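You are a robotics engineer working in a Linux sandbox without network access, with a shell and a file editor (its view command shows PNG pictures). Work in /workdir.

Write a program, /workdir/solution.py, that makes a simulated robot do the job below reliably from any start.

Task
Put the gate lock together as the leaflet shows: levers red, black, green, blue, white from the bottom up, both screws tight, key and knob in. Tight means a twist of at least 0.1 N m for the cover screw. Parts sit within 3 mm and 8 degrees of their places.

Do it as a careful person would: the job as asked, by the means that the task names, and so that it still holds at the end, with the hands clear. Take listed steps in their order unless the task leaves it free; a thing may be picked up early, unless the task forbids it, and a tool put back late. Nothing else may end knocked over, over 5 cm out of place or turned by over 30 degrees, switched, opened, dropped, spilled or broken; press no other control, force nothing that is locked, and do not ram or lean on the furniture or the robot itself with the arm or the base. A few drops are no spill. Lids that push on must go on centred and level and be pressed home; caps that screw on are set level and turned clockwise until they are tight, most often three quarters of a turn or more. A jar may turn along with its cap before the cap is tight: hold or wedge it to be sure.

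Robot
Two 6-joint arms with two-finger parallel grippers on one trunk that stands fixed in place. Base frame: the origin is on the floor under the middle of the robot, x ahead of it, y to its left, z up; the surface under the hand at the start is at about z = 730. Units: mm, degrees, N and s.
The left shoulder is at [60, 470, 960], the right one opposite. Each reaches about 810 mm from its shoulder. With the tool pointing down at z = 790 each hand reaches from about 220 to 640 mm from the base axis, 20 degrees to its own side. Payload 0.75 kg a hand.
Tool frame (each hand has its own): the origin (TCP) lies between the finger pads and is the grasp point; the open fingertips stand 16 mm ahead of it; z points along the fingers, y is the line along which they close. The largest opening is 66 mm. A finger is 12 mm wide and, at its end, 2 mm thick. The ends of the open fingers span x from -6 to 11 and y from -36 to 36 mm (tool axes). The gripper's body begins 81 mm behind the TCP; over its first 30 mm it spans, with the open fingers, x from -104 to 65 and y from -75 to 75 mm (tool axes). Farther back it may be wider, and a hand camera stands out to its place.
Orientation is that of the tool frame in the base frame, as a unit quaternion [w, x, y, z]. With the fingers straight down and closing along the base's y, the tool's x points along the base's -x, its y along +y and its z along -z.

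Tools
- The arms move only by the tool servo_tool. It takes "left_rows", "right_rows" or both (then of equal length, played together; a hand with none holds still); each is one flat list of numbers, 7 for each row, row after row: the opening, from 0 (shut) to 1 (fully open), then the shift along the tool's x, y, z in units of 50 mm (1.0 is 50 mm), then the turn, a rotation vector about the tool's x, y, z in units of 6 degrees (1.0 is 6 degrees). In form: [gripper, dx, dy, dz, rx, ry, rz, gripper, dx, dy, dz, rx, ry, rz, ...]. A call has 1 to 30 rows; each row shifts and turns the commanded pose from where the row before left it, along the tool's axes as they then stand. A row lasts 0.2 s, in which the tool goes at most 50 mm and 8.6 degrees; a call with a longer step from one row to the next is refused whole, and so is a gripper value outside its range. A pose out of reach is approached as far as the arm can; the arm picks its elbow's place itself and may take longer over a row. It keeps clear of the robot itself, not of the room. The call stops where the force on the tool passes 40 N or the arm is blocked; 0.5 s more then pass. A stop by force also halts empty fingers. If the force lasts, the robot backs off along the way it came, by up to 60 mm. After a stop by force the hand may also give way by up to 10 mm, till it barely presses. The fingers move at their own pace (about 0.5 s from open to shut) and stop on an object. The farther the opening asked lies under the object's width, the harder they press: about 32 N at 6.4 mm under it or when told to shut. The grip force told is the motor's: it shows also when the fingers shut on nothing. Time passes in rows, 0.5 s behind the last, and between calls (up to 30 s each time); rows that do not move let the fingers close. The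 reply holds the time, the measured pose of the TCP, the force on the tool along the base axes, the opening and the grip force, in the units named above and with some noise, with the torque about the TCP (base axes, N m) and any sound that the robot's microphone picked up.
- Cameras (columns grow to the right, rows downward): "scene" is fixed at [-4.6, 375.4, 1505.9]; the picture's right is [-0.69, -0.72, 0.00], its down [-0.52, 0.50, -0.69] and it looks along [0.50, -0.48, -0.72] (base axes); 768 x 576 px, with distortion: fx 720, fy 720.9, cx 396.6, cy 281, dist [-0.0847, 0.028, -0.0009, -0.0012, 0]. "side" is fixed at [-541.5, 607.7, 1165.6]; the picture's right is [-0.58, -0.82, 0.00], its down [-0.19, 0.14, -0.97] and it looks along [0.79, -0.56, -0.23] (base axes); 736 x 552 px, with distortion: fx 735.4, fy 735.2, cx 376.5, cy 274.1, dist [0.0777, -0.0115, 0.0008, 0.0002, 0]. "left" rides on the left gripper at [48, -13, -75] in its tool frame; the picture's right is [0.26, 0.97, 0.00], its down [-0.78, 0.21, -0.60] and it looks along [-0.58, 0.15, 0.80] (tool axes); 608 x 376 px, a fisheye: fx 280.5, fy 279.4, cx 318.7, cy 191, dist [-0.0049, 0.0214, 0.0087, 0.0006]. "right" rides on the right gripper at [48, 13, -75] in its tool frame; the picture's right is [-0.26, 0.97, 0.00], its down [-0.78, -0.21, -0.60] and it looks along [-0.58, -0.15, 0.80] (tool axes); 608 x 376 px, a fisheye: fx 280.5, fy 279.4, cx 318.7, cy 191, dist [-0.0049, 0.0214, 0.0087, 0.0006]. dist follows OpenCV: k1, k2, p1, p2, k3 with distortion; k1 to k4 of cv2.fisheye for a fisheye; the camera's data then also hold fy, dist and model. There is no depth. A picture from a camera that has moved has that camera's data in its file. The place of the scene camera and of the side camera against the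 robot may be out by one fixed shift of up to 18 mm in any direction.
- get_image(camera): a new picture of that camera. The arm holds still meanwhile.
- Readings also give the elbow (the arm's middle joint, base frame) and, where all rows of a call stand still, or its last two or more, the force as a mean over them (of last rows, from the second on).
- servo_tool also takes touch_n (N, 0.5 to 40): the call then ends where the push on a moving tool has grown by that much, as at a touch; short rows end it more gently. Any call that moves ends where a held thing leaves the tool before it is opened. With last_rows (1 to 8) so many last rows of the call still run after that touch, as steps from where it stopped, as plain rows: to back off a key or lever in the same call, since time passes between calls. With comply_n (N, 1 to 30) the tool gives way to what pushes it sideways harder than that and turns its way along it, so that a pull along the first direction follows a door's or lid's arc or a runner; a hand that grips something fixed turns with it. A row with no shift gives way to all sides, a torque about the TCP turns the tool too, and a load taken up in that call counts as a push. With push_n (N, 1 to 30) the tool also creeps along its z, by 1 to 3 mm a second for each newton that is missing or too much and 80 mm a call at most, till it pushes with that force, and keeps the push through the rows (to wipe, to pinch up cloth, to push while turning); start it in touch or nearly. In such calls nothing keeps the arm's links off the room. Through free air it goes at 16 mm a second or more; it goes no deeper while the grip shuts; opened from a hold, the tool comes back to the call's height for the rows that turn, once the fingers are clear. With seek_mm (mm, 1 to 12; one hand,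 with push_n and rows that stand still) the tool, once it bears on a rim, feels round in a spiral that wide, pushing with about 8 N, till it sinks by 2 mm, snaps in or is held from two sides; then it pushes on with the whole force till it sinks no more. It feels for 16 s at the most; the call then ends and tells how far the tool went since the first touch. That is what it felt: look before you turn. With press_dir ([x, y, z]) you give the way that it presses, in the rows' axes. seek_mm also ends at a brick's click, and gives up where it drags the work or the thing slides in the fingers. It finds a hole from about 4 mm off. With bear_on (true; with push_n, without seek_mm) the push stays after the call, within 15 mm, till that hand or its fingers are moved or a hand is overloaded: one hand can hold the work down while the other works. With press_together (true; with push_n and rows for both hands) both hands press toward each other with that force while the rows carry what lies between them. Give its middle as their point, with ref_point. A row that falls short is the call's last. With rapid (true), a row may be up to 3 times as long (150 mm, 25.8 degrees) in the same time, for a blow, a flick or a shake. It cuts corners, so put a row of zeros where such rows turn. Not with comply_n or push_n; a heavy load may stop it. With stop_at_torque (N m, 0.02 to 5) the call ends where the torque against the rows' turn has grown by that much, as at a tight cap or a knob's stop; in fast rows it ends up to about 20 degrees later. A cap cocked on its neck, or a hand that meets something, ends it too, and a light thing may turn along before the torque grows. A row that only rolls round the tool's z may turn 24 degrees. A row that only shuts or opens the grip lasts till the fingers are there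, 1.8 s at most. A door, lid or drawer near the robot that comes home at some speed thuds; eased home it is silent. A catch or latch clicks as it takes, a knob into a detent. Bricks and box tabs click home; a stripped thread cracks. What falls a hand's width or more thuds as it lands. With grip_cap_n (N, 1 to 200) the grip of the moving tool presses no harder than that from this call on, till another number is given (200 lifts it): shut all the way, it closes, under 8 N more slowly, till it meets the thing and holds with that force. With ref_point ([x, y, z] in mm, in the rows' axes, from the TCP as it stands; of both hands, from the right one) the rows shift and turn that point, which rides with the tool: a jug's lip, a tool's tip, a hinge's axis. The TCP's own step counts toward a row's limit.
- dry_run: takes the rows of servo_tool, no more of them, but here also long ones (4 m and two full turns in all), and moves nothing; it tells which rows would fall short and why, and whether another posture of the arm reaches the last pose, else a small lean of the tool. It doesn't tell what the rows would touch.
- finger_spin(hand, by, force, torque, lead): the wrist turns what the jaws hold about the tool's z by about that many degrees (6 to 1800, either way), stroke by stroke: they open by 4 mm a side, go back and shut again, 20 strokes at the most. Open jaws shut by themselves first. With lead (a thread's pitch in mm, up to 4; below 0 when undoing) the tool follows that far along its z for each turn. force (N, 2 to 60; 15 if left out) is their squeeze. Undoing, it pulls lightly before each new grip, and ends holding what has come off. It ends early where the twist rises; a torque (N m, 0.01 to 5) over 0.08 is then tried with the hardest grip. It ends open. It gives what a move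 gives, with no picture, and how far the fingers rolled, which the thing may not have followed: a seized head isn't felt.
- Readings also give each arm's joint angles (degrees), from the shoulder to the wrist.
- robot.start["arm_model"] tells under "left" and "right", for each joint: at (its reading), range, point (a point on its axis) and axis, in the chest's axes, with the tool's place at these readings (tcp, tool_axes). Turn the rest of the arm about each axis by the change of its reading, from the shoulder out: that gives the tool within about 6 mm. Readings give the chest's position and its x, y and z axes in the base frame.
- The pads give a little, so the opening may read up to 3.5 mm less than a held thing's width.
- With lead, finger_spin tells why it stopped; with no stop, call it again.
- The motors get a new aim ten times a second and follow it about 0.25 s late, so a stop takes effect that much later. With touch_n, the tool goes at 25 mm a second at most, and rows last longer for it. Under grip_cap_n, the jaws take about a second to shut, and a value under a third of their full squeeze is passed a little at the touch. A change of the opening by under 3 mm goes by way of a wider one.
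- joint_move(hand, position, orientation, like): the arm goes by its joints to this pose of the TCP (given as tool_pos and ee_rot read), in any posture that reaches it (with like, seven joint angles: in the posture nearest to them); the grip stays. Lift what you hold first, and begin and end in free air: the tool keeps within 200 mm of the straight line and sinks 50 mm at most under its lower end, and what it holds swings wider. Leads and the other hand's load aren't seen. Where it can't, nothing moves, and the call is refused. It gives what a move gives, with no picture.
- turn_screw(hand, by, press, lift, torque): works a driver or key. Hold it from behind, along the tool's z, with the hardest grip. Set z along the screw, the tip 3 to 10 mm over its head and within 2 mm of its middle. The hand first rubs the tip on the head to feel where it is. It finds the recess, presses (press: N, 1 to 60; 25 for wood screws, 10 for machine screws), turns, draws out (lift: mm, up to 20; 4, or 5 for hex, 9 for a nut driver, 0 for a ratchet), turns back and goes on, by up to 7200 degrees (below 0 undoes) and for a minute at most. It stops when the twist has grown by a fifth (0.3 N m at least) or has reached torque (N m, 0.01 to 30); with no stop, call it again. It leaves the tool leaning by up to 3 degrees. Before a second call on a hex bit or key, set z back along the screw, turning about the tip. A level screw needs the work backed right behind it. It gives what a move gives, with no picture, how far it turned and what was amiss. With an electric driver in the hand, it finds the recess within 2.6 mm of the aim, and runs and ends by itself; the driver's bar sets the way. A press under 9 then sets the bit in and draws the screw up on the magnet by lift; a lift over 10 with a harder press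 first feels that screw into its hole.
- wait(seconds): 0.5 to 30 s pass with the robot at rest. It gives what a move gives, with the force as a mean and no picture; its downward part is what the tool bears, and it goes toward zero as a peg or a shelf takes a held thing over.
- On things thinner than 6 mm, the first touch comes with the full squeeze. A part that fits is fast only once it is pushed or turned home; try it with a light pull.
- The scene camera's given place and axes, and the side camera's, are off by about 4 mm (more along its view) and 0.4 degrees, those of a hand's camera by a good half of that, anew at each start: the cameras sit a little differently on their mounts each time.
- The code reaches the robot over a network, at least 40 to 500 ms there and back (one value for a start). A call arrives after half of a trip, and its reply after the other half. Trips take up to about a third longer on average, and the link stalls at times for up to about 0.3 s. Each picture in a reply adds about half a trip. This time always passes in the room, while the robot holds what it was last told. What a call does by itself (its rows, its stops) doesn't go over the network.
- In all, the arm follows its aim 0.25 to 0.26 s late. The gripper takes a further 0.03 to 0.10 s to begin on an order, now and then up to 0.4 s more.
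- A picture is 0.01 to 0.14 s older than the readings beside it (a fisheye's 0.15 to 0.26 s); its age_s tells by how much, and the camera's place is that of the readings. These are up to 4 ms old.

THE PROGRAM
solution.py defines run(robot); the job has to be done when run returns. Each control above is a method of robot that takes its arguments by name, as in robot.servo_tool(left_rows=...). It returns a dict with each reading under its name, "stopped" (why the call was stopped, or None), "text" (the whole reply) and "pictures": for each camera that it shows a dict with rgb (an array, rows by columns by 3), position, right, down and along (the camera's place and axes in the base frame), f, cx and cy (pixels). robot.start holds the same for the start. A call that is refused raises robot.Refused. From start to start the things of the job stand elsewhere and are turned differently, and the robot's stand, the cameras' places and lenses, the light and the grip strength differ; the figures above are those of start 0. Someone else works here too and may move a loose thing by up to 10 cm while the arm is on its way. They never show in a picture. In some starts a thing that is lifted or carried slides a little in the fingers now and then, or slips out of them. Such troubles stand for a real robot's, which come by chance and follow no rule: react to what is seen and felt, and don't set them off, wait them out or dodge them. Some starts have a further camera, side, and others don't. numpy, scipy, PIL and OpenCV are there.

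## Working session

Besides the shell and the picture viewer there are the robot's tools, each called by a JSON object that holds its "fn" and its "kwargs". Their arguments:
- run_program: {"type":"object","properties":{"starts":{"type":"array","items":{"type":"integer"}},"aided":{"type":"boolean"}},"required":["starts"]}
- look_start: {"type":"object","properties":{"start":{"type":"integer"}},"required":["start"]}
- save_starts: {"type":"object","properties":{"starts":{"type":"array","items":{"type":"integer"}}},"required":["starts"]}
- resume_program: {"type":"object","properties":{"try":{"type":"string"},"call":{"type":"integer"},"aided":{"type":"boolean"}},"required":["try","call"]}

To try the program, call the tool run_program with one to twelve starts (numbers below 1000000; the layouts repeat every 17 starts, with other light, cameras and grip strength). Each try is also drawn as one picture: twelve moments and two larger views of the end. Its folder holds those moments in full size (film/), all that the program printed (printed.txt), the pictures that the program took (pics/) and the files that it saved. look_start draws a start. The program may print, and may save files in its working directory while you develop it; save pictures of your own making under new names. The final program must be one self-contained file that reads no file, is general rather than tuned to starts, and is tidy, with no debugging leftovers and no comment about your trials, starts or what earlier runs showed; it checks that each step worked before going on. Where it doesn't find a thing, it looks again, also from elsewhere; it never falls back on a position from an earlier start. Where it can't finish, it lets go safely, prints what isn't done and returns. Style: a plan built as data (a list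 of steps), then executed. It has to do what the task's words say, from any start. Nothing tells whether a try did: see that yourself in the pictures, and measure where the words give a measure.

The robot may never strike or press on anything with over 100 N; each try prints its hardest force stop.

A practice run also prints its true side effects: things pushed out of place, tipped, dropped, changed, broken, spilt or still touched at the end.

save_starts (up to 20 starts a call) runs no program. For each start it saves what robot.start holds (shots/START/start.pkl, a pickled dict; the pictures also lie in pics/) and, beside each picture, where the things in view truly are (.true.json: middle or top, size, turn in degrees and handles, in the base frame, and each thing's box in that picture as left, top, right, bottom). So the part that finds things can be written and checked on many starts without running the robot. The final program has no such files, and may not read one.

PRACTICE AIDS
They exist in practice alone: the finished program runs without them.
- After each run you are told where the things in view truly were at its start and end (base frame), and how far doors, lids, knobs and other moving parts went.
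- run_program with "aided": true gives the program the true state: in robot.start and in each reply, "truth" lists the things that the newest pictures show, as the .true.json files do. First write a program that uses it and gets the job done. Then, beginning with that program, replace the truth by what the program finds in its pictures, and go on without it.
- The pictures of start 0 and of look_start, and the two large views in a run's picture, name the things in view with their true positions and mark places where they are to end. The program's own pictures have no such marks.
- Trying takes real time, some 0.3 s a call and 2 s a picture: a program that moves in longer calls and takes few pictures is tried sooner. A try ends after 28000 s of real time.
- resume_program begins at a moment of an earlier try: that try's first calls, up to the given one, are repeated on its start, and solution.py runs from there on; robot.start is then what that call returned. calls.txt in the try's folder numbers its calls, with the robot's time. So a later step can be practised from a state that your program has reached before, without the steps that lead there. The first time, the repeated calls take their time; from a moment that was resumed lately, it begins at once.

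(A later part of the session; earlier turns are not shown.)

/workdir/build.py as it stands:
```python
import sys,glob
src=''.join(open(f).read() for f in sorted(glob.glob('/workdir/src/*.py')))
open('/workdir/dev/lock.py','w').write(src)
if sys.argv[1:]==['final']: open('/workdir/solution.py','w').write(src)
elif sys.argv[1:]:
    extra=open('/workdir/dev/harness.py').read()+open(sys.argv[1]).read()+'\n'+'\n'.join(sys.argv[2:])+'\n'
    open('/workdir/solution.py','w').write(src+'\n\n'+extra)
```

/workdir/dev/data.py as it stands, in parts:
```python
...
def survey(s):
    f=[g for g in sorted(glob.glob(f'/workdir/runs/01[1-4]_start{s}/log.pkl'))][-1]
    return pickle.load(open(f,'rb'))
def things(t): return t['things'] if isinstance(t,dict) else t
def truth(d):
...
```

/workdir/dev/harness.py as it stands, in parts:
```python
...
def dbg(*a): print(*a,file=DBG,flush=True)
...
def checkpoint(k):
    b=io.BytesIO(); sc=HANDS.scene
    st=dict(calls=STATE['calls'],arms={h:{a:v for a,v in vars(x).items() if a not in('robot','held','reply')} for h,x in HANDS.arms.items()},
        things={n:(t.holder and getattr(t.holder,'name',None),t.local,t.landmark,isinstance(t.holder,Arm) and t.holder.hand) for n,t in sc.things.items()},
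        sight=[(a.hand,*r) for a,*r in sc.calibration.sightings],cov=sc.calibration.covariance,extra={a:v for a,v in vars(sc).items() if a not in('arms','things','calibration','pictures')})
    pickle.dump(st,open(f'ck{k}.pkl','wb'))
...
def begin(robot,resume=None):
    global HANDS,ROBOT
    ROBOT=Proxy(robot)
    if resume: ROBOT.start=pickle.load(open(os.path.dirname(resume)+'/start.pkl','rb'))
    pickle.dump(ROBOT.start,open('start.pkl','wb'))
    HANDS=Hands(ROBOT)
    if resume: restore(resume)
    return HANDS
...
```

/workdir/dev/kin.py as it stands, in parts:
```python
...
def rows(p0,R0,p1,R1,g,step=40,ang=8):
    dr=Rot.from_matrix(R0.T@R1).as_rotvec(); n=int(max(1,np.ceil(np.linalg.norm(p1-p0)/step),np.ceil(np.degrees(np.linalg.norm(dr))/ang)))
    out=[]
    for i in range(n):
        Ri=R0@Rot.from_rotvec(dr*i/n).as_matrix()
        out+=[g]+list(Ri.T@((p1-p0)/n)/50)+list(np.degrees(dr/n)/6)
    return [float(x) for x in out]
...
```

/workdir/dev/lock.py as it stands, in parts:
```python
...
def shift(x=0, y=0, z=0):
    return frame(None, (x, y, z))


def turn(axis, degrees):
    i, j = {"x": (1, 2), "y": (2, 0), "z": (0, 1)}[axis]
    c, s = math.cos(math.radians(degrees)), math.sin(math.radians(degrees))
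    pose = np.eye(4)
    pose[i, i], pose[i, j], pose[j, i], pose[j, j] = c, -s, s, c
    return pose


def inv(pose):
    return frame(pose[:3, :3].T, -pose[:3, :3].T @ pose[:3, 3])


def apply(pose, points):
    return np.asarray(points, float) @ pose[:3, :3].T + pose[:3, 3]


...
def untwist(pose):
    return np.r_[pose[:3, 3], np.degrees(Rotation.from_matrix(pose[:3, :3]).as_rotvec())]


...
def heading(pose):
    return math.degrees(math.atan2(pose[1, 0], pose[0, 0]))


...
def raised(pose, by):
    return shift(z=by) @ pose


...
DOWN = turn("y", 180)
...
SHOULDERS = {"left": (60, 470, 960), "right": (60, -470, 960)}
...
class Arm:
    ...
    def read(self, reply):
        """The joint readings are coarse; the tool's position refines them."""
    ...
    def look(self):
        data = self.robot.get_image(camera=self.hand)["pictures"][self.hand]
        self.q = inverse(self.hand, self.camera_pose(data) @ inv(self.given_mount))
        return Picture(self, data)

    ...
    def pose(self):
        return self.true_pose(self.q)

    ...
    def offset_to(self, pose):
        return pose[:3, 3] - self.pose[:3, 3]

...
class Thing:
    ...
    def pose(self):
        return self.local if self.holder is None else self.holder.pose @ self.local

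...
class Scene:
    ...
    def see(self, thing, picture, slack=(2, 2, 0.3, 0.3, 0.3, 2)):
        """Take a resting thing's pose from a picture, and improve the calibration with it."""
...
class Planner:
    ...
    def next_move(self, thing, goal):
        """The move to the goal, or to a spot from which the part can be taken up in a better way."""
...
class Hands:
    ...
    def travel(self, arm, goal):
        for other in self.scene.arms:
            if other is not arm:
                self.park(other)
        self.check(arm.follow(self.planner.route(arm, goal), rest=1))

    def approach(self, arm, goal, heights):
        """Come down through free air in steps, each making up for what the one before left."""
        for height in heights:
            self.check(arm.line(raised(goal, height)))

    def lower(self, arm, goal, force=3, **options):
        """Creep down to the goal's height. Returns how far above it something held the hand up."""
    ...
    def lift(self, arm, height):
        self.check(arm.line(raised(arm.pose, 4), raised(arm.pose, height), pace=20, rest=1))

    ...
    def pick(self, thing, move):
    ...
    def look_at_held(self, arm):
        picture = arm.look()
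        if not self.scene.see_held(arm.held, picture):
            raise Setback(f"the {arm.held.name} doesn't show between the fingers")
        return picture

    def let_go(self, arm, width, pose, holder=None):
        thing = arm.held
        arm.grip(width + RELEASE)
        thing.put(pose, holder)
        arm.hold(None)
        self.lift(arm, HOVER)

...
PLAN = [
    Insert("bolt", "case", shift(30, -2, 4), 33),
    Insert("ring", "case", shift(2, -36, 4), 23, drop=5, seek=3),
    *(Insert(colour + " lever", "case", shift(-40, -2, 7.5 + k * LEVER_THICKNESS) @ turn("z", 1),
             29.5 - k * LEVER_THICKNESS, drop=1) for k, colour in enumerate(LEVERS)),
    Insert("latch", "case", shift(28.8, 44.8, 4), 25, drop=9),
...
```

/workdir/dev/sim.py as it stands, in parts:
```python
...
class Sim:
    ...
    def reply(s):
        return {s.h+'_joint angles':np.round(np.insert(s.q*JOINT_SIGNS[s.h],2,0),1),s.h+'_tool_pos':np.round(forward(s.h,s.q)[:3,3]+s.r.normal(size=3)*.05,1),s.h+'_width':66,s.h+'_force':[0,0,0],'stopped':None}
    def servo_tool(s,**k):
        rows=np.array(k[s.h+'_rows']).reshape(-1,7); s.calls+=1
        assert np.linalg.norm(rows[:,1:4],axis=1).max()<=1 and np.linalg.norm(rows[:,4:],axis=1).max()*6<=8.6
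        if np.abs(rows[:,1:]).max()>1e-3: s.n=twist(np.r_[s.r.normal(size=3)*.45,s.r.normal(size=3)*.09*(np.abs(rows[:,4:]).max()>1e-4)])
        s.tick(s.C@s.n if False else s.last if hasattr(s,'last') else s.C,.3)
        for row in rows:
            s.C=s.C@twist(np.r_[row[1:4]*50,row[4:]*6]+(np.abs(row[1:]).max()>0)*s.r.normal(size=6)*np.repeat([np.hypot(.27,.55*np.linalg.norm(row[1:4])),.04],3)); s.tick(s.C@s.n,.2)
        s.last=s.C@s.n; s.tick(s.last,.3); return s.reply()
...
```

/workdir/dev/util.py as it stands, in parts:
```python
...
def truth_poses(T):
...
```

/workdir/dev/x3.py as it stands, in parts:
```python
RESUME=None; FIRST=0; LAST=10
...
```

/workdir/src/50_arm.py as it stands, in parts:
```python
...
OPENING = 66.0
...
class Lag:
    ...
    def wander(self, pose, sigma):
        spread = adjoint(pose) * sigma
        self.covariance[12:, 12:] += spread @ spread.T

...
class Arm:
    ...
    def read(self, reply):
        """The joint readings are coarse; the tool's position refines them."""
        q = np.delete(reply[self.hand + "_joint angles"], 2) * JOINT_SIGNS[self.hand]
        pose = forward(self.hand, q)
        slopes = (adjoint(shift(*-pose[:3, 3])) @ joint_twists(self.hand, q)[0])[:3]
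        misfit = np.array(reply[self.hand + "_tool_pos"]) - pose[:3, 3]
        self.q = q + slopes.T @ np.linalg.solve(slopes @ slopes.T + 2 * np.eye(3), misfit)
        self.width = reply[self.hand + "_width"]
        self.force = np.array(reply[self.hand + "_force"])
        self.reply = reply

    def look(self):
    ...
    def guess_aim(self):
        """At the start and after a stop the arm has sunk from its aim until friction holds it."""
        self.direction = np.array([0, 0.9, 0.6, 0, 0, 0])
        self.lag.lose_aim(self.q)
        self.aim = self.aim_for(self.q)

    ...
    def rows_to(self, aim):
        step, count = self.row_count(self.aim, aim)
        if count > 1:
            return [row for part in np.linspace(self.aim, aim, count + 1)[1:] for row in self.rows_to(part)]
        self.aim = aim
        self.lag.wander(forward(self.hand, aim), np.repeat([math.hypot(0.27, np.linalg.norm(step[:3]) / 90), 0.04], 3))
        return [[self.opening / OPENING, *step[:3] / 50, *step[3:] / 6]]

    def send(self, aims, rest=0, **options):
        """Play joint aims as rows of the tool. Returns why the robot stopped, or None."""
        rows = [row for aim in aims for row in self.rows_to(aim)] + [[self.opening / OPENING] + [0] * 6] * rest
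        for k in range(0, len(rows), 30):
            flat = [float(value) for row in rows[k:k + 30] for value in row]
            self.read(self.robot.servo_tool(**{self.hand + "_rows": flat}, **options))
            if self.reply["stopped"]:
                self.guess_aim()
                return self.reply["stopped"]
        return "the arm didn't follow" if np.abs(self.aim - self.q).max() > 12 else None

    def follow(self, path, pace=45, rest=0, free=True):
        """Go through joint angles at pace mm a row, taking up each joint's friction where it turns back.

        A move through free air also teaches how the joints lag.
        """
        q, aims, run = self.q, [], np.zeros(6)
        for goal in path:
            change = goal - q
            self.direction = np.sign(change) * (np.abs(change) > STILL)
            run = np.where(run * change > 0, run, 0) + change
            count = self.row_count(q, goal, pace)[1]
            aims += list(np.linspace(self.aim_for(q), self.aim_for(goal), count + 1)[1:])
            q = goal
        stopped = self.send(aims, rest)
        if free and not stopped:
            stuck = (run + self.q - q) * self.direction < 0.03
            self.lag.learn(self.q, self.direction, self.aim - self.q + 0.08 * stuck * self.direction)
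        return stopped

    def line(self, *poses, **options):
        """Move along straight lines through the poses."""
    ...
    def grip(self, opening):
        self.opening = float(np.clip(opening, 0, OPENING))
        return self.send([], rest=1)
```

View /workdir/m1.png

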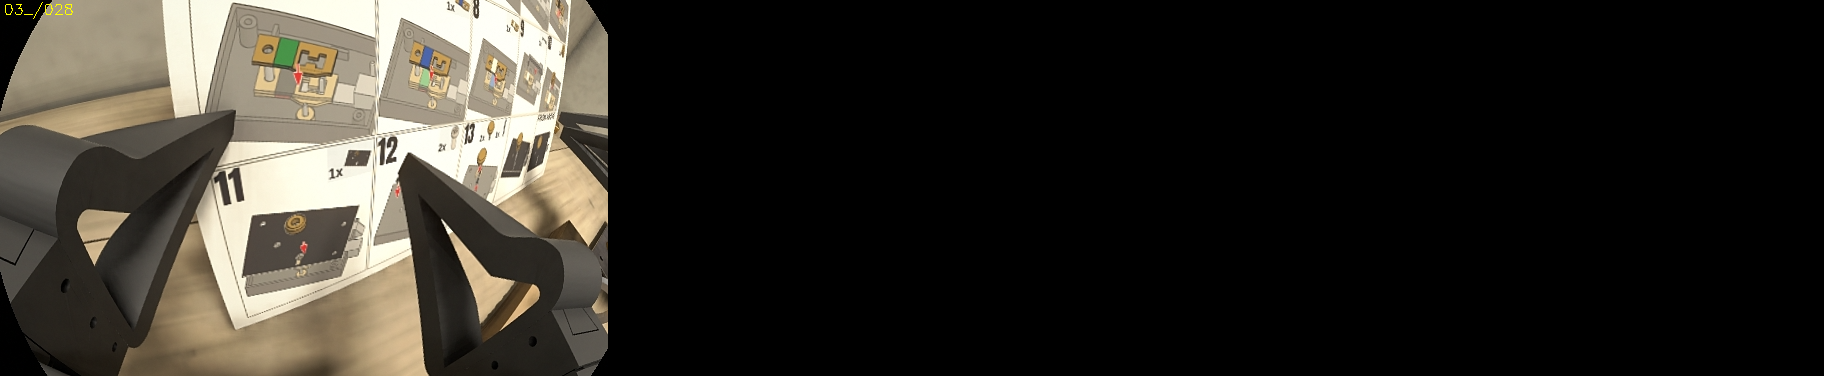

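```bash
cd /workdir; cat > dev/x6.py <<'E'
exec(open('/workdir/dev/x3.py').read()) if False else None
def txt(r): return [l for l in r['text'].split('\n') if not l.startswith(('left_','right_','chest','left j','right j'))]
def main(robot):
    global SEEN
    SEEN=0.3
    H=begin(robot,RESUME); STATE['log']=True
    sc=H.scene; th=sc.things['first screw']; st=PLAN[10]; base=sc.things['cover']
    st.seat=shift(-68,43,-15)
    st.entry=17.6
    move=H.planner.next_move(th,base.pose@shift(-68,43,-3))
    H.pick(th,move); arm=move.arm
    checkpoint(20); print('ck20',STATE['calls'])
    seat=inv(base.pose)@move.goal@shift(z=-12)
    seated=lambda: base.pose@seat@inv(th.local)
    H.travel(arm,raised(seated(),st.entry+24))
    sc.see(base,H.look_at_held(arm))
    H.approach(arm,seated(),(st.entry+17,st.entry+11))
    sc.see(base,H.look_at_held(arm))
    H.approach(arm,seated(),(st.entry+8,st.entry+5.5,st.entry+3))
    left=H.lower(arm,seated())
    sc.see(base,H.look_at_held(arm))
    dbg('screw in cover',untwist(inv(base.pose)@th.pose))
    checkpoint(21); print('ck21',STATE['calls'])
    H.let_go(arm,11,th.pose,base)
    p=arm.look(); sc.see(base,p); sc.see(th,p,(1,1,3,2,2,1))
    dbg('screw in cover',untwist(inv(base.pose)@th.pose))
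    dbg([ (x['name'],x['centre'],x.get('foot_top_z')) for x in H.robot.last if 'screw' in x['name'] or 'cover' in x['name']])
    checkpoint(22); print('ck22',STATE['calls'])
E
sed -i 1d dev/x6.py; python3 build.py dev/x6.py "RESUME='/workdir/runs/025_start1/ck10.pkl'"
cd dev; OMP_NUM_THREADS=1 python3 - <<'E'
from util import *
for s in range(17):
    TP=truth_poses(truth(survey(s))); C=TP['case'][1]
    o=[]
    for p in ((-68,43,0),(66,-43,0),(2,-36,0),(-18,32,0)):
        w=apply(C,p); o.append([round(np.hypot(*(w-SHOULDERS[h])[:2])) for h in ('left','right')])
    print(s,C[:2,3].round(),round(heading(C)),o,[TP[n][1][:2,3].round() for n in ('screw1','screw2','knob','key')])
E
```

```text
0 [ 466. -105.] -89 [[676, 623], [738, 471], [686, 518], [708, 582]] [array([360.,  29.]), array([381., -28.]), array([ 343., -248.]), array([608., -89.])]
1 [408. -64.] -86 [[603, 614], [678, 458], [622, 509], [638, 570]] [array([269.,  35.]), array([254., 125.]), array([556., -80.]), array([527., -33.])]
2 [ 452. -247.] -85 [[775, 520], [863, 387], [805, 418], [814, 488]] [array([300., 173.]), array([ 652., -315.]), array([469., -94.]), array([ 575., -180.])]
3 [ 397. -217.] -100 [[739, 501], [797, 344], [746, 396], [770, 457]] [array([413., 160.]), array([ 573., -349.]), array([407., -40.]), array([ 532., -175.])]
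4 [442. -16.] -85 [[589, 672], [654, 517], [601, 567], [622, 629]] [array([362., 123.]), array([543., 324.]), array([ 615., -136.]), array([593.,  30.])]
5 [ 397. -132.] -86 [[650, 555], [734, 402], [677, 449], [688, 513]] [array([343.,  15.]), array([475., 150.]), array([ 563., -194.]), array([526., -65.])]
6 [429. -81.] -100 [[649, 617], [685, 457], [640, 515], [673, 569]] [array([428., 273.]), array([370., 294.]), array([412.,  88.]), array([595., -46.])]
7 [444. -97.] -81 [[645, 610], [729, 463], [672, 505], [683, 572]] [array([ 532., -220.]), array([450., 117.]), array([435.,  55.]), array([598., -34.])]
8 [ 488. -158.] -87 [[728, 604], [797, 459], [744, 499], [762, 566]] [array([553.,  64.]), array([541.,   0.]), array([ 679., -223.]), array([605., -81.])]
9 [ 416. -205.] -90 [[726, 520], [804, 371], [749, 414], [763, 480]] [array([ 529., -281.]), array([635.,  47.]), array([ 302., -353.]), array([ 601., -146.])]
10 [ 386. -141.] -94 [[662, 543], [729, 385], [676, 439], [695, 498]] [array([443.,  69.]), array([590., -30.]), array([ 540., -188.]), array([ 500., -120.])]
11 [ 415. -106.] -88 [[643, 587], [716, 432], [661, 482], [678, 544]] [array([253., -62.]), array([570., 148.]), array([ 569., -201.]), array([525., -80.])]
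12 [439. -98.] -90 [[654, 610], [718, 454], [665, 505], [687, 567]] [array([382.,  11.]), array([ 646., -127.]), array([ 580., -164.]), array([567., -65.])]
13 [ 445. -129.] -70 [[658, 581], [769, 452], [707, 480], [702, 551]] [array([510.,  -3.]), array([610., 185.]), array([ 575., -130.]), array([575., -30.])]
14 [414. -61.] -90 [[610, 621], [673, 463], [621, 517], [642, 576]] [array([639., 139.]), array([431.,  74.]), array([ 577., -164.]), array([550., -90.])]
15 [ 443. -107.] -77 [[647, 600], [742, 459], [683, 496], [688, 564]] [array([ 543., -178.]), array([660., 243.]), array([419.,  83.]), array([605., -25.])]
16 [ 445. -230.] -91 [[765, 528], [838, 383], [783, 423], [800, 490]] [array([ 614., -334.]), array([ 349., -130.]), array([454., -61.]), array([ 600., -133.])]
```

{"fn": "resume_program", "kwargs": {"try": "025_start1", "call": 92, "aided": true}}

```text
start 1: the program ran to its end; ended at 176 s after 24 calls; force stops 0; side effects: none; picture: runs/026_start1/film.png
truly, at the start (base frame, mm): lock case middle [408.0, -64.0, 748.0], turned -86.0 degrees; dead bolt middle [362.0, -250.0, 742.0], turned 89.0 degrees; brass ward ring middle [570.0, 152.0, 734.0], turned 164.0 degrees; red-marked lock lever middle [447.0, 190.0, 746.0], turned -90.0 degrees; black-marked lock lever middle [293.0, 190.0, 746.0], turned -90.0 degrees; green-marked lock lever middle [500.0, 190.0, 746.0], turned -90.0 degrees; blue-marked lock lever middle [345.0, 190.0, 746.0], turned -90.0 degrees; white-marked lock lever middle [394.0, 190.0, 746.0], turned -90.0 degrees; bevelled latch middle [275.0, -320.0, 742.0], turned 64.0 degrees; brass follower middle [427.0, 281.0, 743.0], turned 91.0 degrees; lock cover plate middle [516.0, -306.0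, 751.0], turned -88.0 degrees; gate key middle [527.0, -33.0, 779.0], turned -92.0 degrees; brass door knob middle [556.0, -80.0, 767.0], turned 178.0 degrees; cover screw middle [269.0, 35.0, 742.0], turned -116.0 degrees; cover screw middle [254.0, 125.0, 742.0], turned -74.0 degrees; cross screwdriver middle [250.0, -108.0, 745.0], turned -95.0 degrees
truly, at the end (base frame, mm): lock case middle [411.0, -66.0, 748.0], turned -87.0 degrees; dead bolt middle [362.0, -250.0, 742.0], turned 89.0 degrees; brass ward ring middle [375.0, -70.0, 738.0], turned 89.0 degrees; red-marked lock lever middle [447.0, 190.0, 746.0], turned -90.0 degrees; black-marked lock lever middle [293.0, 190.0, 746.0], turned -90.0 degrees; green-marked lock lever middle [500.0, 190.0, 746.0], turned -90.0 degrees; blue-marked lock lever middle [345.0, 190.0, 746.0], turned -90.0 degrees; white-marked lock lever middle [394.0, 190.0, 746.0], turned -90.0 degrees; bevelled latch middle [275.0, -320.0, 742.0], turned 64.0 degrees; brass follower middle [442.0, -44.0, 747.0], turned -87.0 degrees; lock cover plate middle [410.0, -67.0, 767.0], turned -87.0 degrees; gate key middle [527.0, -33.0, 779.0], turned -92.0 degrees; brass door knob middle [556.0, -80.0, 767.0], turned 178.0 degrees; cover screw middle [450.0, 4.0, 761.0], turned -101.0 degrees; cover screw middle [254.0, 125.0, 742.0], turned -74.0 degrees; screw block middle [525.0, 80.0, 738.0], turned -90.0 degrees
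ck20 102
ck21 113
ck22 116
cpu 3
```

```bash
cd /workdir; cat $(ls -d runs/*|tail -1)/dbg.txt
```

```text
  move ('left', 10, np.float64(1.6), True, array([446.77,   4.35, 756.87]))
   #0 c95 SCREW 0.36/58 [-0.99  0.44 -0.19 -0.05 -0.   -0.08]
  approach 5 [ 0.25  0.42 -0.36] [-0.08 -0.16 -0.35]
  reach [0.28 0.32 0.01]
  grip left 0 -> 9.8 32.9
   #1 c102 SCREW 0.58/81 [-0.3  -0.19 -0.31  0.2  -3.85 -0.04]
   #2 c102 SCREW 0.58/79 [-0.03 -0.33 -0.95  0.24 -4.44  0.04]
   #3 c104 SCREW 0.45/60 [-0.77 -0.09 -0.03  0.48  2.89 -0.1 ]
   #4 c104 SCREW 0.52/68 [-1.08 -0.11  0.53  1.91  3.76 -0.56]
   #5 c104 COVER 0.52/520 [ 0.48  0.31  0.09  0.13 -0.11  0.21]
  approach 28.6 [-2.84 -0.9   1.61] [ 0.11 -0.06 -0.04]
   #6 c107 SCREW 0.50/68 [ 0.32  0.3  -0.64 -1.14  0.27  0.25]
   #7 c107 SCREW 0.47/68 [ 0.92  0.12 -1.94 -1.48 -0.26  0.36]
   #8 c107 COVER 0.53/453 [-0.78  0.7  -0.33  0.42 -0.78  0.37]
  approach 20.6 [ 0.76 -1.31  1.71] [ 0.17 -0.41  0.04]
  press (3, np.float64(22.311132198375617)) {} [ -0.49   1.09 -16.27] [-2.4  1.7  7. ] ['time: 171.1']
  press (3, np.float64(6.041168208367367)) {} [-0.09 -0.01  0.09] [-0.1 -0.7  3. ] ['time: 172.6']
  lower [ 0.18 -0.23  6.14] [-0.1 -0.7  3. ]
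   #9 c113 SCREW 0.68/65 [ 0.04  0.07  0.68  0.22  1.97 -0.07]
   #10 c113 SCREW 0.71/63 [ 0.36 -0.05  0.23  0.46  4.77 -0.16]
   #11 c113 COVER 0.63/493 [-0.29 -0.38  0.42 -0.45  0.5  -0.29]
screw in cover [-68.61  43.14 -10.22  -0.6    1.24  30.35]
  grip left 16 -> 15.8 0.0
   #12 c116 COVER 0.54/501 [ 1.25  0.18  0.97  0.1  -0.75  0.28]
   #13 c116 SCREW 0.50/65 [-0.77  0.34  0.49  0.2  -0.5   0.  ]
screw in cover [-69.44  43.05  -9.72  -0.27   0.8   30.35]
[('lock cover plate', [410.0, -67.0, 767.0], [760.0, 775.0]), ('cover screw', [450.0, 4.0, 761.0], [749.0, 773.0]), ('cover screw', [254.0, 125.0, 742.0], [730.0, 754.0]), ('screw block', [525.0, 80.0, 738.0], [730.0, 746.0])]
```

```bash
cd /workdir; cat > dev/x7.py <<'E'
def txt(r): return [l for l in r['text'].split('\n') if not l.startswith(('left_','right_','chest','left j','right j'))]
def tr(H,*names): dbg([ (x['name'],x['centre'],x.get('foot_top_z'),x['yaw']) for x in H.robot.last if any(n in x['name'] for n in names)])
LEAN=6; HAND_='left'
def main(robot):
    global SEEN
    SEEN=0.3
    H=begin(robot,RESUME); STATE['log']=True
    sc=H.scene; th=sc.things['first screw']; base=sc.things['cover']; arm=H.arms[HAND_]
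    head=apply(base.pose,(-68,43,2.6+7.3))
    out=math.degrees(math.atan2(*(head-SHOULDERS[arm.hand])[1::-1]))
    def tool(h): return shift(*apply(base.pose,(-68,43,h)))@turn('z',out)@turn('y',-LEAN)@DOWN@shift(z=-16)
    arm.opening=19
    H.travel(arm,raised(tool(9.9),30))
    sc.see(base,arm.look())
    H.approach(arm,tool(9.9),(20,12,6,3,0.5))
    dbg('q',arm.q)
    arm.look()
    checkpoint(23); print('ck23',STATE['calls'])
    for k in range(3):
        r=H.robot.finger_spin(hand=arm.hand,by=1080,force=15,torque=0.15,lead=1.0); arm.read(r)
        dbg(txt(r),r['time'],arm.q,arm.offset_to(tool(2.6)),arm.width,arm.force)
        p=arm.look(); tr(H,'cover','case'); sc.see(th,p,(1,1,3,2,2,1))
E
python3 build.py dev/x7.py "RESUME='/workdir/runs/026_start1/ck22.pkl'"
```

```text
(no output)
```

{"fn": "resume_program", "kwargs": {"try": "026_start1", "call": 116, "aided": true}}

```text
start 1: the program ran to its end; ended at 213 s after 14 calls; force stops 0; side effects: lk screw0 is still touched; picture: runs/027_start1/film.png
truly, at the start (base frame, mm): lock case middle [408.0, -64.0, 748.0], turned -86.0 degrees; dead bolt middle [362.0, -250.0, 742.0], turned 89.0 degrees; brass ward ring middle [570.0, 152.0, 734.0], turned 164.0 degrees; red-marked lock lever middle [447.0, 190.0, 746.0], turned -90.0 degrees; black-marked lock lever middle [293.0, 190.0, 746.0], turned -90.0 degrees; green-marked lock lever middle [500.0, 190.0, 746.0], turned -90.0 degrees; blue-marked lock lever middle [345.0, 190.0, 746.0], turned -90.0 degrees; white-marked lock lever middle [394.0, 190.0, 746.0], turned -90.0 degrees; bevelled latch middle [275.0, -320.0, 742.0], turned 64.0 degrees; brass follower middle [427.0, 281.0, 743.0], turned 91.0 degrees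; lock cover plate middle [516.0, -306.0, 751.0], turned -88.0 degrees; gate key middle [527.0, -33.0, 779.0], turned -92.0 degrees; brass door knob middle [556.0, -80.0, 767.0], turned 178.0 degrees; cover screw middle [269.0, 35.0, 742.0], turned -116.0 degrees; cover screw middle [254.0, 125.0, 742.0], turned -74.0 degrees; cross screwdriver middle [250.0, -108.0, 745.0], turned -95.0 degrees
truly, at the end (base frame, mm): lock case middle [410.0, -66.0, 748.0], turned -86.0 degrees; dead bolt middle [362.0, -250.0, 742.0], turned 89.0 degrees; red-marked lock lever middle [447.0, 190.0, 746.0], turned -90.0 degrees; black-marked lock lever middle [293.0, 190.0, 746.0], turned -90.0 degrees; green-marked lock lever middle [500.0, 190.0, 746.0], turned -90.0 degrees; blue-marked lock lever middle [345.0, 190.0, 746.0], turned -90.0 degrees; white-marked lock lever middle [394.0, 190.0, 746.0], turned -90.0 degrees; bevelled latch middle [275.0, -320.0, 742.0], turned 64.0 degrees; lock cover plate middle [409.0, -66.0, 767.0], turned -86.0 degrees; gate key middle [527.0, -33.0, 779.0], turned -92.0 degrees; brass door knob middle [556.0, -80.0, 767.0], turned 178.0 degrees; cover screw middle [448.0, 5.0, 761.0], turned 86.0 degrees; cover screw middle [254.0, 125.0, 742.0], turned -74.0 degrees; screw block middle [525.0, 80.0, 738.0], turned -90.0 degrees; key block middle [525.0, -83.0, 745.0], turned -92.0 degrees; lever rest middle [395.0, 190.0, 737.0], turned -90.0 degrees
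ck23 124
cpu 1
```

```bash
cd /workdir; cat $(ls -d runs/*|tail -1)/dbg.txt
```

```text
   #0 c118 COVER 0.56/496 [-0.01 -0.36 -0.25  0.4  -0.07  0.04]
  approach 0.5 [ 1.07 -0.68  1.21] [-0.02 -0.18  0.05]
q [-51.34  61.46  41.61   2.22  69.93  -2.  ]
  !! finger_spin 125 the grip shut on nothing ['fingers rolled: 151.0', 'strokes: 3', 'stopped: the grip shut on nothing']
['time: 207.6', 'fingers rolled: 151.0', 'strokes: 3', 'stopped: the grip shut on nothing'] 207.6 [-51.44  58.93  46.39   2.59  66.02 125.5 ] [  0.79  -0.68 -11.05] 0.4 [ 1.4 -2.2  2.2]
[('lock case', [410.0, -66.0, 748.0], [730.0, 767.0], -86.0), ('lock cover plate', [409.0, -66.0, 767.0], [760.0, 775.0], -86.0), ('cover screw', [448.0, 5.0, 761.0], [749.0, 773.0], 86.0), ('cover screw', [254.0, 125.0, 742.0], [730.0, 754.0], -74.0)]
   #1 c126 SCREW 0.00/0 [ 0.  0.  0.  0. -0. -0.]
  !! finger_spin 127 the jaws are shut, and hold nothing ['fingers rolled: 0.0', 'strokes: 0', 'stopped: the jaws are shut, and hold nothing']
['time: 210.0', 'fingers rolled: 0.0', 'strokes: 0', 'stopped: the jaws are shut, and hold nothing'] 210.0 [-51.41  58.89  46.46   2.5   65.96 125.5 ] [  0.78  -0.75 -11.06] 0.4 [ 1.9 -1.8  2. ]
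[('lock case', [410.0, -66.0, 748.0], [730.0, 767.0], -86.0), ('lock cover plate', [409.0, -66.0, 767.0], [760.0, 775.0], -86.0), ('cover screw', [448.0, 5.0, 761.0], [749.0, 773.0], 86.0), ('cover screw', [254.0, 125.0, 742.0], [730.0, 754.0], -74.0)]
   #2 c128 SCREW 0.00/0 [ 0.  0.  0.  0. -0. -0.]
  !! finger_spin 129 the jaws are shut, and hold nothing ['fingers rolled: 0.0', 'strokes: 0', 'stopped: the jaws are shut, and hold nothing']
['time: 212.5', 'fingers rolled: 0.0', 'strokes: 0', 'stopped: the jaws are shut, and hold nothing'] 212.5 [-51.41  58.89  46.46   2.5   65.96 125.5 ] [  0.78  -0.75 -11.06] 0.3 [ 1.2 -3.   2.6]
[('lock case', [410.0, -66.0, 748.0], [730.0, 767.0], -86.0), ('lock cover plate', [409.0, -66.0, 767.0], [760.0, 775.0], -86.0), ('cover screw', [448.0, 5.0, 761.0], [749.0, 773.0], 86.0), ('cover screw', [254.0, 125.0, 742.0], [730.0, 754.0], -74.0)]
   #3 c130 SCREW 0.00/0 [ 0.  0.  0.  0. -0. -0.]
```

```bash
cd /workdir; cat > dev/x7.py <<'E'
def txt(r): return [l for l in r['text'].split('\n') if not l.startswith(('left_','right_','chest','left j','right j'))]
def tr(H,*names): dbg([ (x['name'],x['centre'],x.get('foot_top_z'),x['yaw']) for x in H.robot.last if any(n in x['name'] for n in names) and x['centre'][2]>745])
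LEAN=6; HAND_='left'; TIP=5; KW=dict(by=720,force=15,torque=0.15); N=3
def main(robot):
    global SEEN
    SEEN=0.3
    H=begin(robot,RESUME); STATE['log']=True
    sc=H.scene; th=sc.things['first screw']; base=sc.things['cover']; arm=H.arms[HAND_]
    head=apply(base.pose,(-68,43,2.6+7.3))
    out=math.degrees(math.atan2(*(head-SHOULDERS[arm.hand])[1::-1]))
    def tool(h): return shift(*apply(base.pose,(-68,43,h)))@turn('z',out)@turn('y',-LEAN)@DOWN@shift(z=-16)
    arm.opening=19
    H.travel(arm,raised(tool(TIP),34))
    sc.see(base,arm.look())
    H.approach(arm,tool(TIP),(22,14,8,3,0))
    dbg('q',arm.q,H.robot.t)
    arm.look()
    checkpoint(23); print('ck23',STATE['calls'])
    for k in range(N):
        r=H.robot.finger_spin(hand=arm.hand,**KW); arm.read(r)
        dbg(arm.q,untwist(inv(tool(2.6)@shift(z=16))@arm.pose@shift(z=16)),arm.width,arm.force)
        p=arm.look(); tr(H,'cover','case')
        if r['stopped']: break
E
python3 build.py dev/x7.py "RESUME='/workdir/runs/026_start1/ck22.pkl'"
```

```text
(no output)
```

{"fn": "resume_program", "kwargs": {"try": "026_start1", "call": 116, "aided": true}}

```text
start 1: the program ran to its end; ended at 275 s after 12 calls; force stops 0; side effects: lk screw0 is still touched; picture: runs/028_start1/film.png
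truly, at the start (base frame, mm): lock case middle [408.0, -64.0, 748.0], turned -86.0 degrees; dead bolt middle [362.0, -250.0, 742.0], turned 89.0 degrees; brass ward ring middle [570.0, 152.0, 734.0], turned 164.0 degrees; red-marked lock lever middle [447.0, 190.0, 746.0], turned -90.0 degrees; black-marked lock lever middle [293.0, 190.0, 746.0], turned -90.0 degrees; green-marked lock lever middle [500.0, 190.0, 746.0], turned -90.0 degrees; blue-marked lock lever middle [345.0, 190.0, 746.0], turned -90.0 degrees; white-marked lock lever middle [394.0, 190.0, 746.0], turned -90.0 degrees; bevelled latch middle [275.0, -320.0, 742.0], turned 64.0 degrees; brass follower middle [427.0, 281.0, 743.0], turned 91.0 degrees; lock cover plate middle [516.0, -306.0, 751.0], turned -88.0 degrees; gate key middle [527.0, -33.0, 779.0], turned -92.0 degrees; brass door knob middle [556.0, -80.0, 767.0], turned 178.0 degrees; cover screw middle [269.0, 35.0, 742.0], turned -116.0 degrees; cover screw middle [254.0, 125.0, 742.0], turned -74.0 degrees; cross screwdriver middle [250.0, -108.0, 745.0], turned -95.0 degrees
truly, at the end (base frame, mm): lock case middle [410.0, -68.0, 748.0], turned -87.0 degrees; dead bolt middle [362.0, -250.0, 742.0], turned 89.0 degrees; red-marked lock lever middle [447.0, 190.0, 746.0], turned -90.0 degrees; black-marked lock lever middle [293.0, 190.0, 746.0], turned -90.0 degrees; green-marked lock lever middle [500.0, 190.0, 746.0], turned -90.0 degrees; blue-marked lock lever middle [345.0, 190.0, 746.0], turned -90.0 degrees; white-marked lock lever middle [394.0, 190.0, 746.0], turned -90.0 degrees; bevelled latch middle [275.0, -320.0, 742.0], turned 64.0 degrees; lock cover plate middle [410.0, -68.0, 767.0], turned -87.0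 degrees; gate key middle [527.0, -33.0, 779.0], turned -92.0 degrees; brass door knob middle [556.0, -80.0, 767.0], turned 178.0 degrees; cover screw middle [450.0, 2.0, 760.0], turned 174.0 degrees; cover screw middle [254.0, 125.0, 742.0], turned -74.0 degrees; screw block middle [525.0, 80.0, 738.0], turned -90.0 degrees; key block middle [525.0, -83.0, 745.0], turned -92.0 degrees; lever rest middle [395.0, 190.0, 737.0], turned -90.0 degrees
ck23 124
cpu 1
```

```bash
cd /workdir; cat $(ls -d runs/*|tail -1)/dbg.txt
```

```text
   #0 c118 COVER 0.55/495 [-1.33  0.04 -0.21  0.04 -0.17  0.15]
  approach 0 [-0.16  0.05  0.29] [-0.1   0.16  0.15]
q [-51.31  61.65  42.54   2.3   69.17  -1.9 ] 182.2
  !! finger_spin 125 None ['fingers rolled: 450.0', 'strokes: 5']
[-51.79  61.43  43.13   2.6   70.57 145.8 ] [  8.52  -4.53  -2.13   2.93   1.3  148.39] 66.0 [ 1.6 -1.7 -1.2]
[('lock case', [409.0, -66.0, 748.0], [730.0, 767.0], -86.0), ('lock cover plate', [409.0, -67.0, 767.0], [760.0, 775.0], -86.0), ('cover screw', [447.0, 5.0, 760.0], [748.0, 772.0], 178.0)]
  !! finger_spin 127 the grip shut on nothing ['fingers rolled: 60.0', 'strokes: 1', 'stopped: the grip shut on nothing']
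[-51.07  61.55  41.1    1.51  71.23  95.3 ] [ -0.16  -1.02 -10.81   1.41   0.07  96.85] 0.1 [ 1.7 -1.3  1.8]
[('lock case', [410.0, -68.0, 748.0], [730.0, 767.0], -87.0), ('lock cover plate', [410.0, -68.0, 767.0], [760.0, 775.0], -87.0), ('cover screw', [450.0, 2.0, 760.0], [748.0, 772.0], 174.0)]
```

```bash
cd /workdir; python3 - <<'E'
import re
f='src/50_arm.py'; s=open(f).read()
old=s[s.index('    def send(self'):s.index('    def follow(self')]
new='''    def play(self, rows, **options):
        """Returns why the robot stopped, or None."""
        for k in range(0, len(rows), 30):
            flat = [float(value) for row in rows[k:k + 30] for value in (self.opening / OPENING, *row)]
            self.read(self.robot.servo_tool(**{self.hand + "_rows": flat}, **options))
            if self.reply["stopped"]:
                self.guess_aim()
                return self.reply["stopped"]
        return "the arm didn't follow" if np.abs(self.aim - self.q).max() > 12 else None

    def send(self, aims, rest=0, **options):
        return self.play([row for aim in aims for row in self.rows_to(aim)] + [np.zeros(6)] * rest, **options)

    def roll(self, degrees, pace=24, **options):
        """Turn only the last joint."""
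        count = math.ceil(abs(degrees) / pace)
        self.aim = self.aim + np.eye(6)[5] * degrees
        self.lag.wander(self.pose, np.repeat([0.27, 0.04], 3) * math.sqrt(count))
        return self.play([np.eye(6)[5] * degrees / count / 6] * count, **options)

'''
s=s.replace(old,new).replace("return [[self.opening / OPENING, *step[:3] / 50, *step[3:] / 6]]","return [np.r_[step[:3] / 50, step[3:] / 6]]")
s=s.replace("""        self.force = np.array(reply[self.hand + "_force"])
""","""        self.force = np.array(reply[self.hand + "_force"])
        self.twist = -np.dot(reply[self.hand + "_wrist_torque"], pose[:3, 2])
""")
open(f,'w').write(s)
E
cat > dev/x7.py <<'E'
def tr(H,*names): dbg([ (x['name'],x['centre'],x.get('foot_top_z'),x['yaw']) for x in H.robot.last if any(n in x['name'] for n in names) and x['centre'][2]>745])
LEAN=6; HAND_='left'; N=12
def main(robot):
    global SEEN
    SEEN=0.3
    H=begin(robot,RESUME); STATE['log']=True
    sc=H.scene; th=sc.things['first screw']; base=sc.things['cover']; arm=H.arms[HAND_]
    head=apply(base.pose,(-68,43,2.6+7.3))
    out=math.degrees(math.atan2(*(head-SHOULDERS[arm.hand])[1::-1]))
    def tool(h,roll=0): return shift(*apply(base.pose,(-68,43,h)))@turn('z',out)@turn('y',-LEAN)@DOWN@shift(z=-16)@turn('z',roll)
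    def off(): return apply(inv(tool(2.6)@shift(z=16)),apply(arm.pose,(0,0,16)))
    arm.opening=21
    H.travel(arm,raised(tool(5),34))
    sc.see(base,arm.look())
    arm.roll(-150)
    H.approach(arm,tool(5,-150),(22,14,8))
    for k in range(N):
        H.approach(arm,tool(5,-150),(4,1))
        H.lower(arm,tool(1,-150),2)
        dbg('stroke',k,H.robot.t,off(),arm.twist)
        arm.grip(0); dbg('   shut',off(),arm.force,arm.twist)
        r=arm.roll(300,stop_at_torque=0.14); dbg('   rolled',r,arm.q[5],off(),arm.force,arm.twist,arm.width)
        if r:
            for j in range(2):
                r2=arm.roll(20,pace=10); dbg('   more',r2,arm.q[5],off(),arm.force,arm.twist,arm.width)
        arm.grip(21); dbg('   open',off(),arm.force)
        arm.line(raised(arm.pose,6))
        arm.roll(-150-arm.q[5]); dbg('   back',off())
        arm.look(); tr(H,'screw','case')
        if r: break
    dbg([x for x in H.robot.last if 'cover screw' in x['name']])
    H.lift(arm,40)
    checkpoint(24); print('ck24',STATE['calls'])
E
python3 build.py dev/x7.py "RESUME='/workdir/runs/026_start1/ck22.pkl'"
```

```text
(no output)
```

{"fn": "resume_program", "kwargs": {"try": "026_start1", "call": 116, "aided": true}}

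```text
start 1: the program ran to its end; ended at 198 s after 19 calls; force stops 0; side effects: none; picture: runs/029_start1/film.png
truly, at the start (base frame, mm): lock case middle [408.0, -64.0, 748.0], turned -86.0 degrees; dead bolt middle [362.0, -250.0, 742.0], turned 89.0 degrees; brass ward ring middle [570.0, 152.0, 734.0], turned 164.0 degrees; red-marked lock lever middle [447.0, 190.0, 746.0], turned -90.0 degrees; black-marked lock lever middle [293.0, 190.0, 746.0], turned -90.0 degrees; green-marked lock lever middle [500.0, 190.0, 746.0], turned -90.0 degrees; blue-marked lock lever middle [345.0, 190.0, 746.0], turned -90.0 degrees; white-marked lock lever middle [394.0, 190.0, 746.0], turned -90.0 degrees; bevelled latch middle [275.0, -320.0, 742.0], turned 64.0 degrees; brass follower middle [427.0, 281.0, 743.0], turned 91.0 degrees; lock cover plate middle [516.0, -306.0, 751.0], turned -88.0 degrees; gate key middle [527.0, -33.0, 779.0], turned -92.0 degrees; brass door knob middle [556.0, -80.0, 767.0], turned 178.0 degrees; cover screw middle [269.0, 35.0, 742.0], turned -116.0 degrees; cover screw middle [254.0, 125.0, 742.0], turned -74.0 degrees; cross screwdriver middle [250.0, -108.0, 745.0], turned -95.0 degrees
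truly, at the end (base frame, mm): lock case middle [411.0, -66.0, 748.0], turned -87.0 degrees; dead bolt middle [362.0, -250.0, 742.0], turned 89.0 degrees; red-marked lock lever middle [447.0, 190.0, 746.0], turned -90.0 degrees; black-marked lock lever middle [293.0, 190.0, 746.0], turned -90.0 degrees; green-marked lock lever middle [500.0, 190.0, 746.0], turned -90.0 degrees; blue-marked lock lever middle [345.0, 190.0, 746.0], turned -90.0 degrees; white-marked lock lever middle [394.0, 190.0, 746.0], turned -90.0 degrees; bevelled latch middle [275.0, -320.0, 742.0], turned 64.0 degrees; brass follower middle [442.0, -44.0, 747.0], turned -87.0 degrees; lock cover plate middle [411.0, -66.0, 767.0], turned -87.0 degrees; gate key middle [527.0, -33.0, 779.0], turned -92.0 degrees; brass door knob middle [556.0, -80.0, 767.0], turned 178.0 degrees; cover screw middle [451.0, 4.0, 761.0], turned 147.0 degrees; cover screw middle [254.0, 125.0, 742.0], turned -74.0 degrees; key block middle [525.0, -83.0, 745.0], turned -92.0 degrees; screw block middle [525.0, 80.0, 738.0], turned -90.0 degrees
ck24 135
cpu 1
```

```bash
cd /workdir; cat $(ls -d runs/*|tail -1)/dbg.txt | grep -v press
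```

```text
   #0 c118 COVER 0.55/486 [-1.28  0.02 -0.07  0.05 -0.17  0.13]
  approach 8 [ 0.66  0.32 -1.35] [-0.11 -0.07  0.1 ]
  approach 1 [0.92 0.5  1.02] [ 0.   -0.07  0.14]
  lower [ 1.74 -1.16  4.2 ] [-1.3  1.   4.4]
stroke 0 187.1 [-2.45  0.6  -2.37] -0.01899239939263219
  grip left 0 -> 9.4 32.9
   shut [-2.83 -0.38 -2.15] [-0.3  0.5  7.6] -0.012780204642876847
  !! servo_tool 128 stopped in row 6 (left hand): the torque grew by the amount asked; the commanded pose is now the measured one ["left joints allow a turn about the tool's z of: [250.0, -100.0]", 'stopped in row 6 (left hand): the torque grew by the amount asked; the commanded pose is now the measured one']
   rolled stopped in row 6 (left hand): the torque grew by the amount asked; the commanded pose is now the measured one -74.9 [-1.94 -0.87 -3.13] [-0.3  0.1 -0.5] -0.014481211171251923 9.4
   more None -55.3 [-1.48 -0.65 -3.05] [-2.3  3.1 -2.8] 0.04841446720944295 9.4
   more None -36.0 [-1.54 -0.18 -2.97] [0.6 0.6 7. ] 0.07424823903549074 9.5
  grip left 21 -> 20.4 0.8
   open [-2.62 -2.19 -3.35] [ 1.  -1.4  3. ]
   back [ -7.12  -2.42 -18.78]
[('lock case', [411.0, -66.0, 748.0], [730.0, 767.0], -87.0), ('cover screw', [451.0, 4.0, 761.0], [749.0, 773.0], 147.0)]
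[{'name': 'cover screw', 'centre': [451.0, 4.0, 761.0], 'size': [11.0, 11.0, 24.0], 'yaw': 147.0, 'tilt': 0, 'foot_top_z': [749.0, 773.0]}, {'name': 'cover screw', 'centre': [254.0, 125.0, 742.0], 'size': [11.0, 11.0, 24.0], 'yaw': -74.0, 'tilt': 0, 'foot_top_z': [730.0, 754.0]}]
```

```bash
cd /workdir; python3 - <<'E'
s=open('dev/x7.py').read()
s=s.replace("r=arm.roll(300,stop_at_torque=0.14)","r=arm.roll(300)").replace("        H.lower(arm,tool(1,-150),2)\n","").replace("H.approach(arm,tool(5,-150),(4,1))","H.approach(arm,tool(4,-150),(5,2,0))")
s=s.replace("        arm.line(raised(arm.pose,6))\n","        arm.line(raised(arm.pose,7))\n")
open('dev/x7.py','w').write(s)
E
python3 build.py dev/x7.py "RESUME='/workdir/runs/026_start1/ck22.pkl'"
```

```text
(no output)
```

{"fn": "resume_program", "kwargs": {"try": "026_start1", "call": 116, "aided": true}}

```text
start 1: the program ran to its end; ended at 286 s after 81 calls; force stops 0; side effects: none; picture: runs/030_start1/film.png
truly, at the start (base frame, mm): lock case middle [408.0, -64.0, 748.0], turned -86.0 degrees; dead bolt middle [362.0, -250.0, 742.0], turned 89.0 degrees; brass ward ring middle [570.0, 152.0, 734.0], turned 164.0 degrees; red-marked lock lever middle [447.0, 190.0, 746.0], turned -90.0 degrees; black-marked lock lever middle [293.0, 190.0, 746.0], turned -90.0 degrees; green-marked lock lever middle [500.0, 190.0, 746.0], turned -90.0 degrees; blue-marked lock lever middle [345.0, 190.0, 746.0], turned -90.0 degrees; white-marked lock lever middle [394.0, 190.0, 746.0], turned -90.0 degrees; bevelled latch middle [275.0, -320.0, 742.0], turned 64.0 degrees; brass follower middle [427.0, 281.0, 743.0], turned 91.0 degrees; lock cover plate middle [516.0, -306.0, 751.0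], turned -88.0 degrees; gate key middle [527.0, -33.0, 779.0], turned -92.0 degrees; brass door knob middle [556.0, -80.0, 767.0], turned 178.0 degrees; cover screw middle [269.0, 35.0, 742.0], turned -116.0 degrees; cover screw middle [254.0, 125.0, 742.0], turned -74.0 degrees; cross screwdriver middle [250.0, -108.0, 745.0], turned -95.0 degrees
truly, at the end (base frame, mm): lock case middle [418.0, -70.0, 748.0], turned -90.0 degrees; dead bolt middle [362.0, -250.0, 742.0], turned 89.0 degrees; red-marked lock lever middle [447.0, 190.0, 746.0], turned -90.0 degrees; black-marked lock lever middle [293.0, 190.0, 746.0], turned -90.0 degrees; green-marked lock lever middle [500.0, 190.0, 746.0], turned -90.0 degrees; blue-marked lock lever middle [345.0, 190.0, 746.0], turned -90.0 degrees; white-marked lock lever middle [394.0, 190.0, 746.0], turned -90.0 degrees; bevelled latch middle [275.0, -320.0, 742.0], turned 64.0 degrees; brass follower middle [450.0, -49.0, 747.0], turned -90.0 degrees; lock cover plate middle [418.0, -69.0, 767.0], turned -90.0 degrees; gate key middle [527.0, -33.0, 779.0], turned -92.0 degrees; brass door knob middle [556.0, -80.0, 767.0], turned 178.0 degrees; cover screw middle [461.0, -2.0, 755.0], turned -122.0 degrees; cover screw middle [254.0, 125.0, 742.0], turned -74.0 degrees; key block middle [525.0, -83.0, 745.0], turned -92.0 degrees; screw block middle [525.0, 80.0, 738.0], turned -90.0 degrees
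ck24 197
cpu 1
```

```bash
cd /workdir; cat $(ls -d runs/*|tail -1)/dbg.txt | grep -v -e press -e approach -e grip | cut -c1-170
```

```text
   #0 c118 COVER 0.56/492 [-1.33  0.03 -0.22  0.06 -0.18  0.16]
stroke 0 185.3 [-1.22  0.21 -2.88] -0.0007531326538937622
   shut [-1.35 -0.03 -2.57] [-0.3  0.1 10.8] 0.02919138205858854
   rolled None 147.8 [-1.46 -0.27 -2.77] [-3.1  3.3  3.9] -0.03400443444901556 9.6
   open [-2.48 -1.94 -2.57] [-1.3  1.2  5.9]
   back [ -5.35  -1.86 -11.66]
[('lock case', [411.0, -66.0, 748.0], [730.0, 767.0], -87.0), ('cover screw', [450.0, 4.0, 760.0], [748.0, 772.0], -38.0)]
stroke 1 198.1 [-1.53  0.66 -2.63] 0.00904641199000763
   shut [-1.57  0.07 -2.65] [-2.2  2.4  2.2] -0.0014395230517080372
   rolled None 148.0 [-1.8  -0.03 -2.5 ] [-1.   0.9  9.2] 0.021268545585641063 10.0
   open [-2.71 -2.12 -2.74] [-3.2  3.1  1. ]
   back [ -4.62  -0.84 -12.28]
[('lock case', [411.0, -66.0, 748.0], [730.0, 767.0], -87.0), ('cover screw', [450.0, 4.0, 759.0], [747.0, 771.0], 24.0)]
stroke 2 210.8 [-0.26  0.57 -2.69] -0.028077576456785214
   shut [-0.39  0.61 -2.66] [-2.6  3.3  4.6] -0.0015121073306735315
   rolled None 147.6 [-0.52 -0.42 -2.39] [-5.7  8.6  6.4] -0.014736133771490478 9.6
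   open [-2.78 -2.74 -2.64] [ 0.8 -0.7 10. ]
   back [ -4.84  -2.07 -10.44]
[('lock case', [411.0, -66.0, 748.0], [730.0, 767.0], -87.0), ('cover screw', [450.0, 4.0, 759.0], [747.0, 771.0], 88.0)]
stroke 3 223.4 [-2.14  0.62 -2.65] -0.017369677285966792
   shut [-1.9  -0.05 -2.71] [-2.2  4.2  1.6] -0.02291820135588171
   rolled None 147.6 [-1.94  0.23 -2.72] [-0.3  1.7  1.9] 0.03556457207315007 9.2
   open [-2.17 -0.84 -2.7 ] [-0.9  1.9  1.7]
   back [ -4.5    0.03 -14.19]
[('lock case', [411.0, -66.0, 748.0], [730.0, 767.0], -87.0), ('cover screw', [450.0, 4.0, 758.0], [746.0, 770.0], 144.0)]
stroke 4 236.2 [-0.83  1.04 -2.83] -0.010003301326923172
   shut [-0.99  0.61 -2.61] [-1.8  2.6  6.2] 0.020564891403519376
   rolled None 147.5 [-1.27 -0.27 -2.47] [ 1.2  0.4 10.2] 0.007389199858666745 9.5
   open [-1.7  -3.65 -2.51] [-1.2  1.8  3.2]
   back [ -2.67  -5.98 -12.09]
[('lock case', [411.0, -66.0, 748.0], [730.0, 767.0], -87.0), ('cover screw', [450.0, 4.0, 757.0], [745.0, 769.0], -152.0)]
stroke 5 248.9 [-0.72  0.07 -2.89] 0.014076805786137426
   shut [-0.69  0.23 -2.69] [ 1.5 -3.7  2.1] -0.011380282269011544
   rolled None 147.8 [-1.25 -0.04 -3.37] [ 1.8 -1.9  6.5] -0.014351543458965927 9.0
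   open [-1.11 -0.26 -2.84] [-0.6  1.2  1.4]
   back [ -8.2   -0.1  -23.46]
[('lock case', [411.0, -66.0, 748.0], [730.0, 767.0], -87.0), ('cover screw', [450.0, 4.0, 756.0], [744.0, 768.0], -91.0)]
stroke 6 261.6 [-0.8   1.65 -2.6 ] -0.00908049429888258
   shut [-0.57  0.67 -2.72] [-2.1  1.4 -0.2] -0.01813500902913462
   rolled None 147.6 [ 0.15 -0.33 -3.53] [-4.1  5.5  0.3] 0.010526194350002429 9.2
   open [-0.1  -0.51 -3.61] [-1.5  2.8  1. ]
   back [ -1.69   0.66 -12.63]
[('lock case', [411.0, -66.0, 748.0], [730.0, 767.0], -87.0), ('cover screw', [450.0, 5.0, 755.0], [743.0, 767.0], -40.0)]
stroke 7 274.4 [-1.09  0.27 -2.98] -0.03836074040616962
   shut [-0.47 -0.33 -2.66] [-2.3  2.3  2.3] 0.004932541995730288
  !! servo_tool 190 stopped in row 9 (left hand): the held thing left the tool; the commanded pose is now the measured one ["left joints allow a turn about the tool's z o
   rolled stopped in row 9 (left hand): the held thing left the tool; the commanded pose is now the measured one 3.5 [-1.79 -2.08 -3.06] [ 0.  -1.6  0.4] 0.01069244510048
   more None 22.6 [-1.78 -4.47 -2.87] [ 2.2 -3.1  2. ] 0.042862111256462755 0.2
   more None 43.0 [-1.66 -5.23 -2.87] [ 0.8 -1.5  0.1] 0.021902994377336102 0.2
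   open [-1.57 -8.01 -3.61] [-1.5 -0.2  1.6]
   back [ -5.99  -8.89 -19.36]
[('lock case', [418.0, -70.0, 748.0], [730.0, 767.0], -90.0), ('cover screw', [461.0, -2.0, 755.0], [743.0, 767.0], -122.0)]
[{'name': 'cover screw', 'centre': [461.0, -2.0, 755.0], 'size': [11.0, 11.0, 24.0], 'yaw': -122.0, 'tilt': 0, 'foot_top_z': [743.0, 767.0]}, {'name': 'cover screw', 'cen
```

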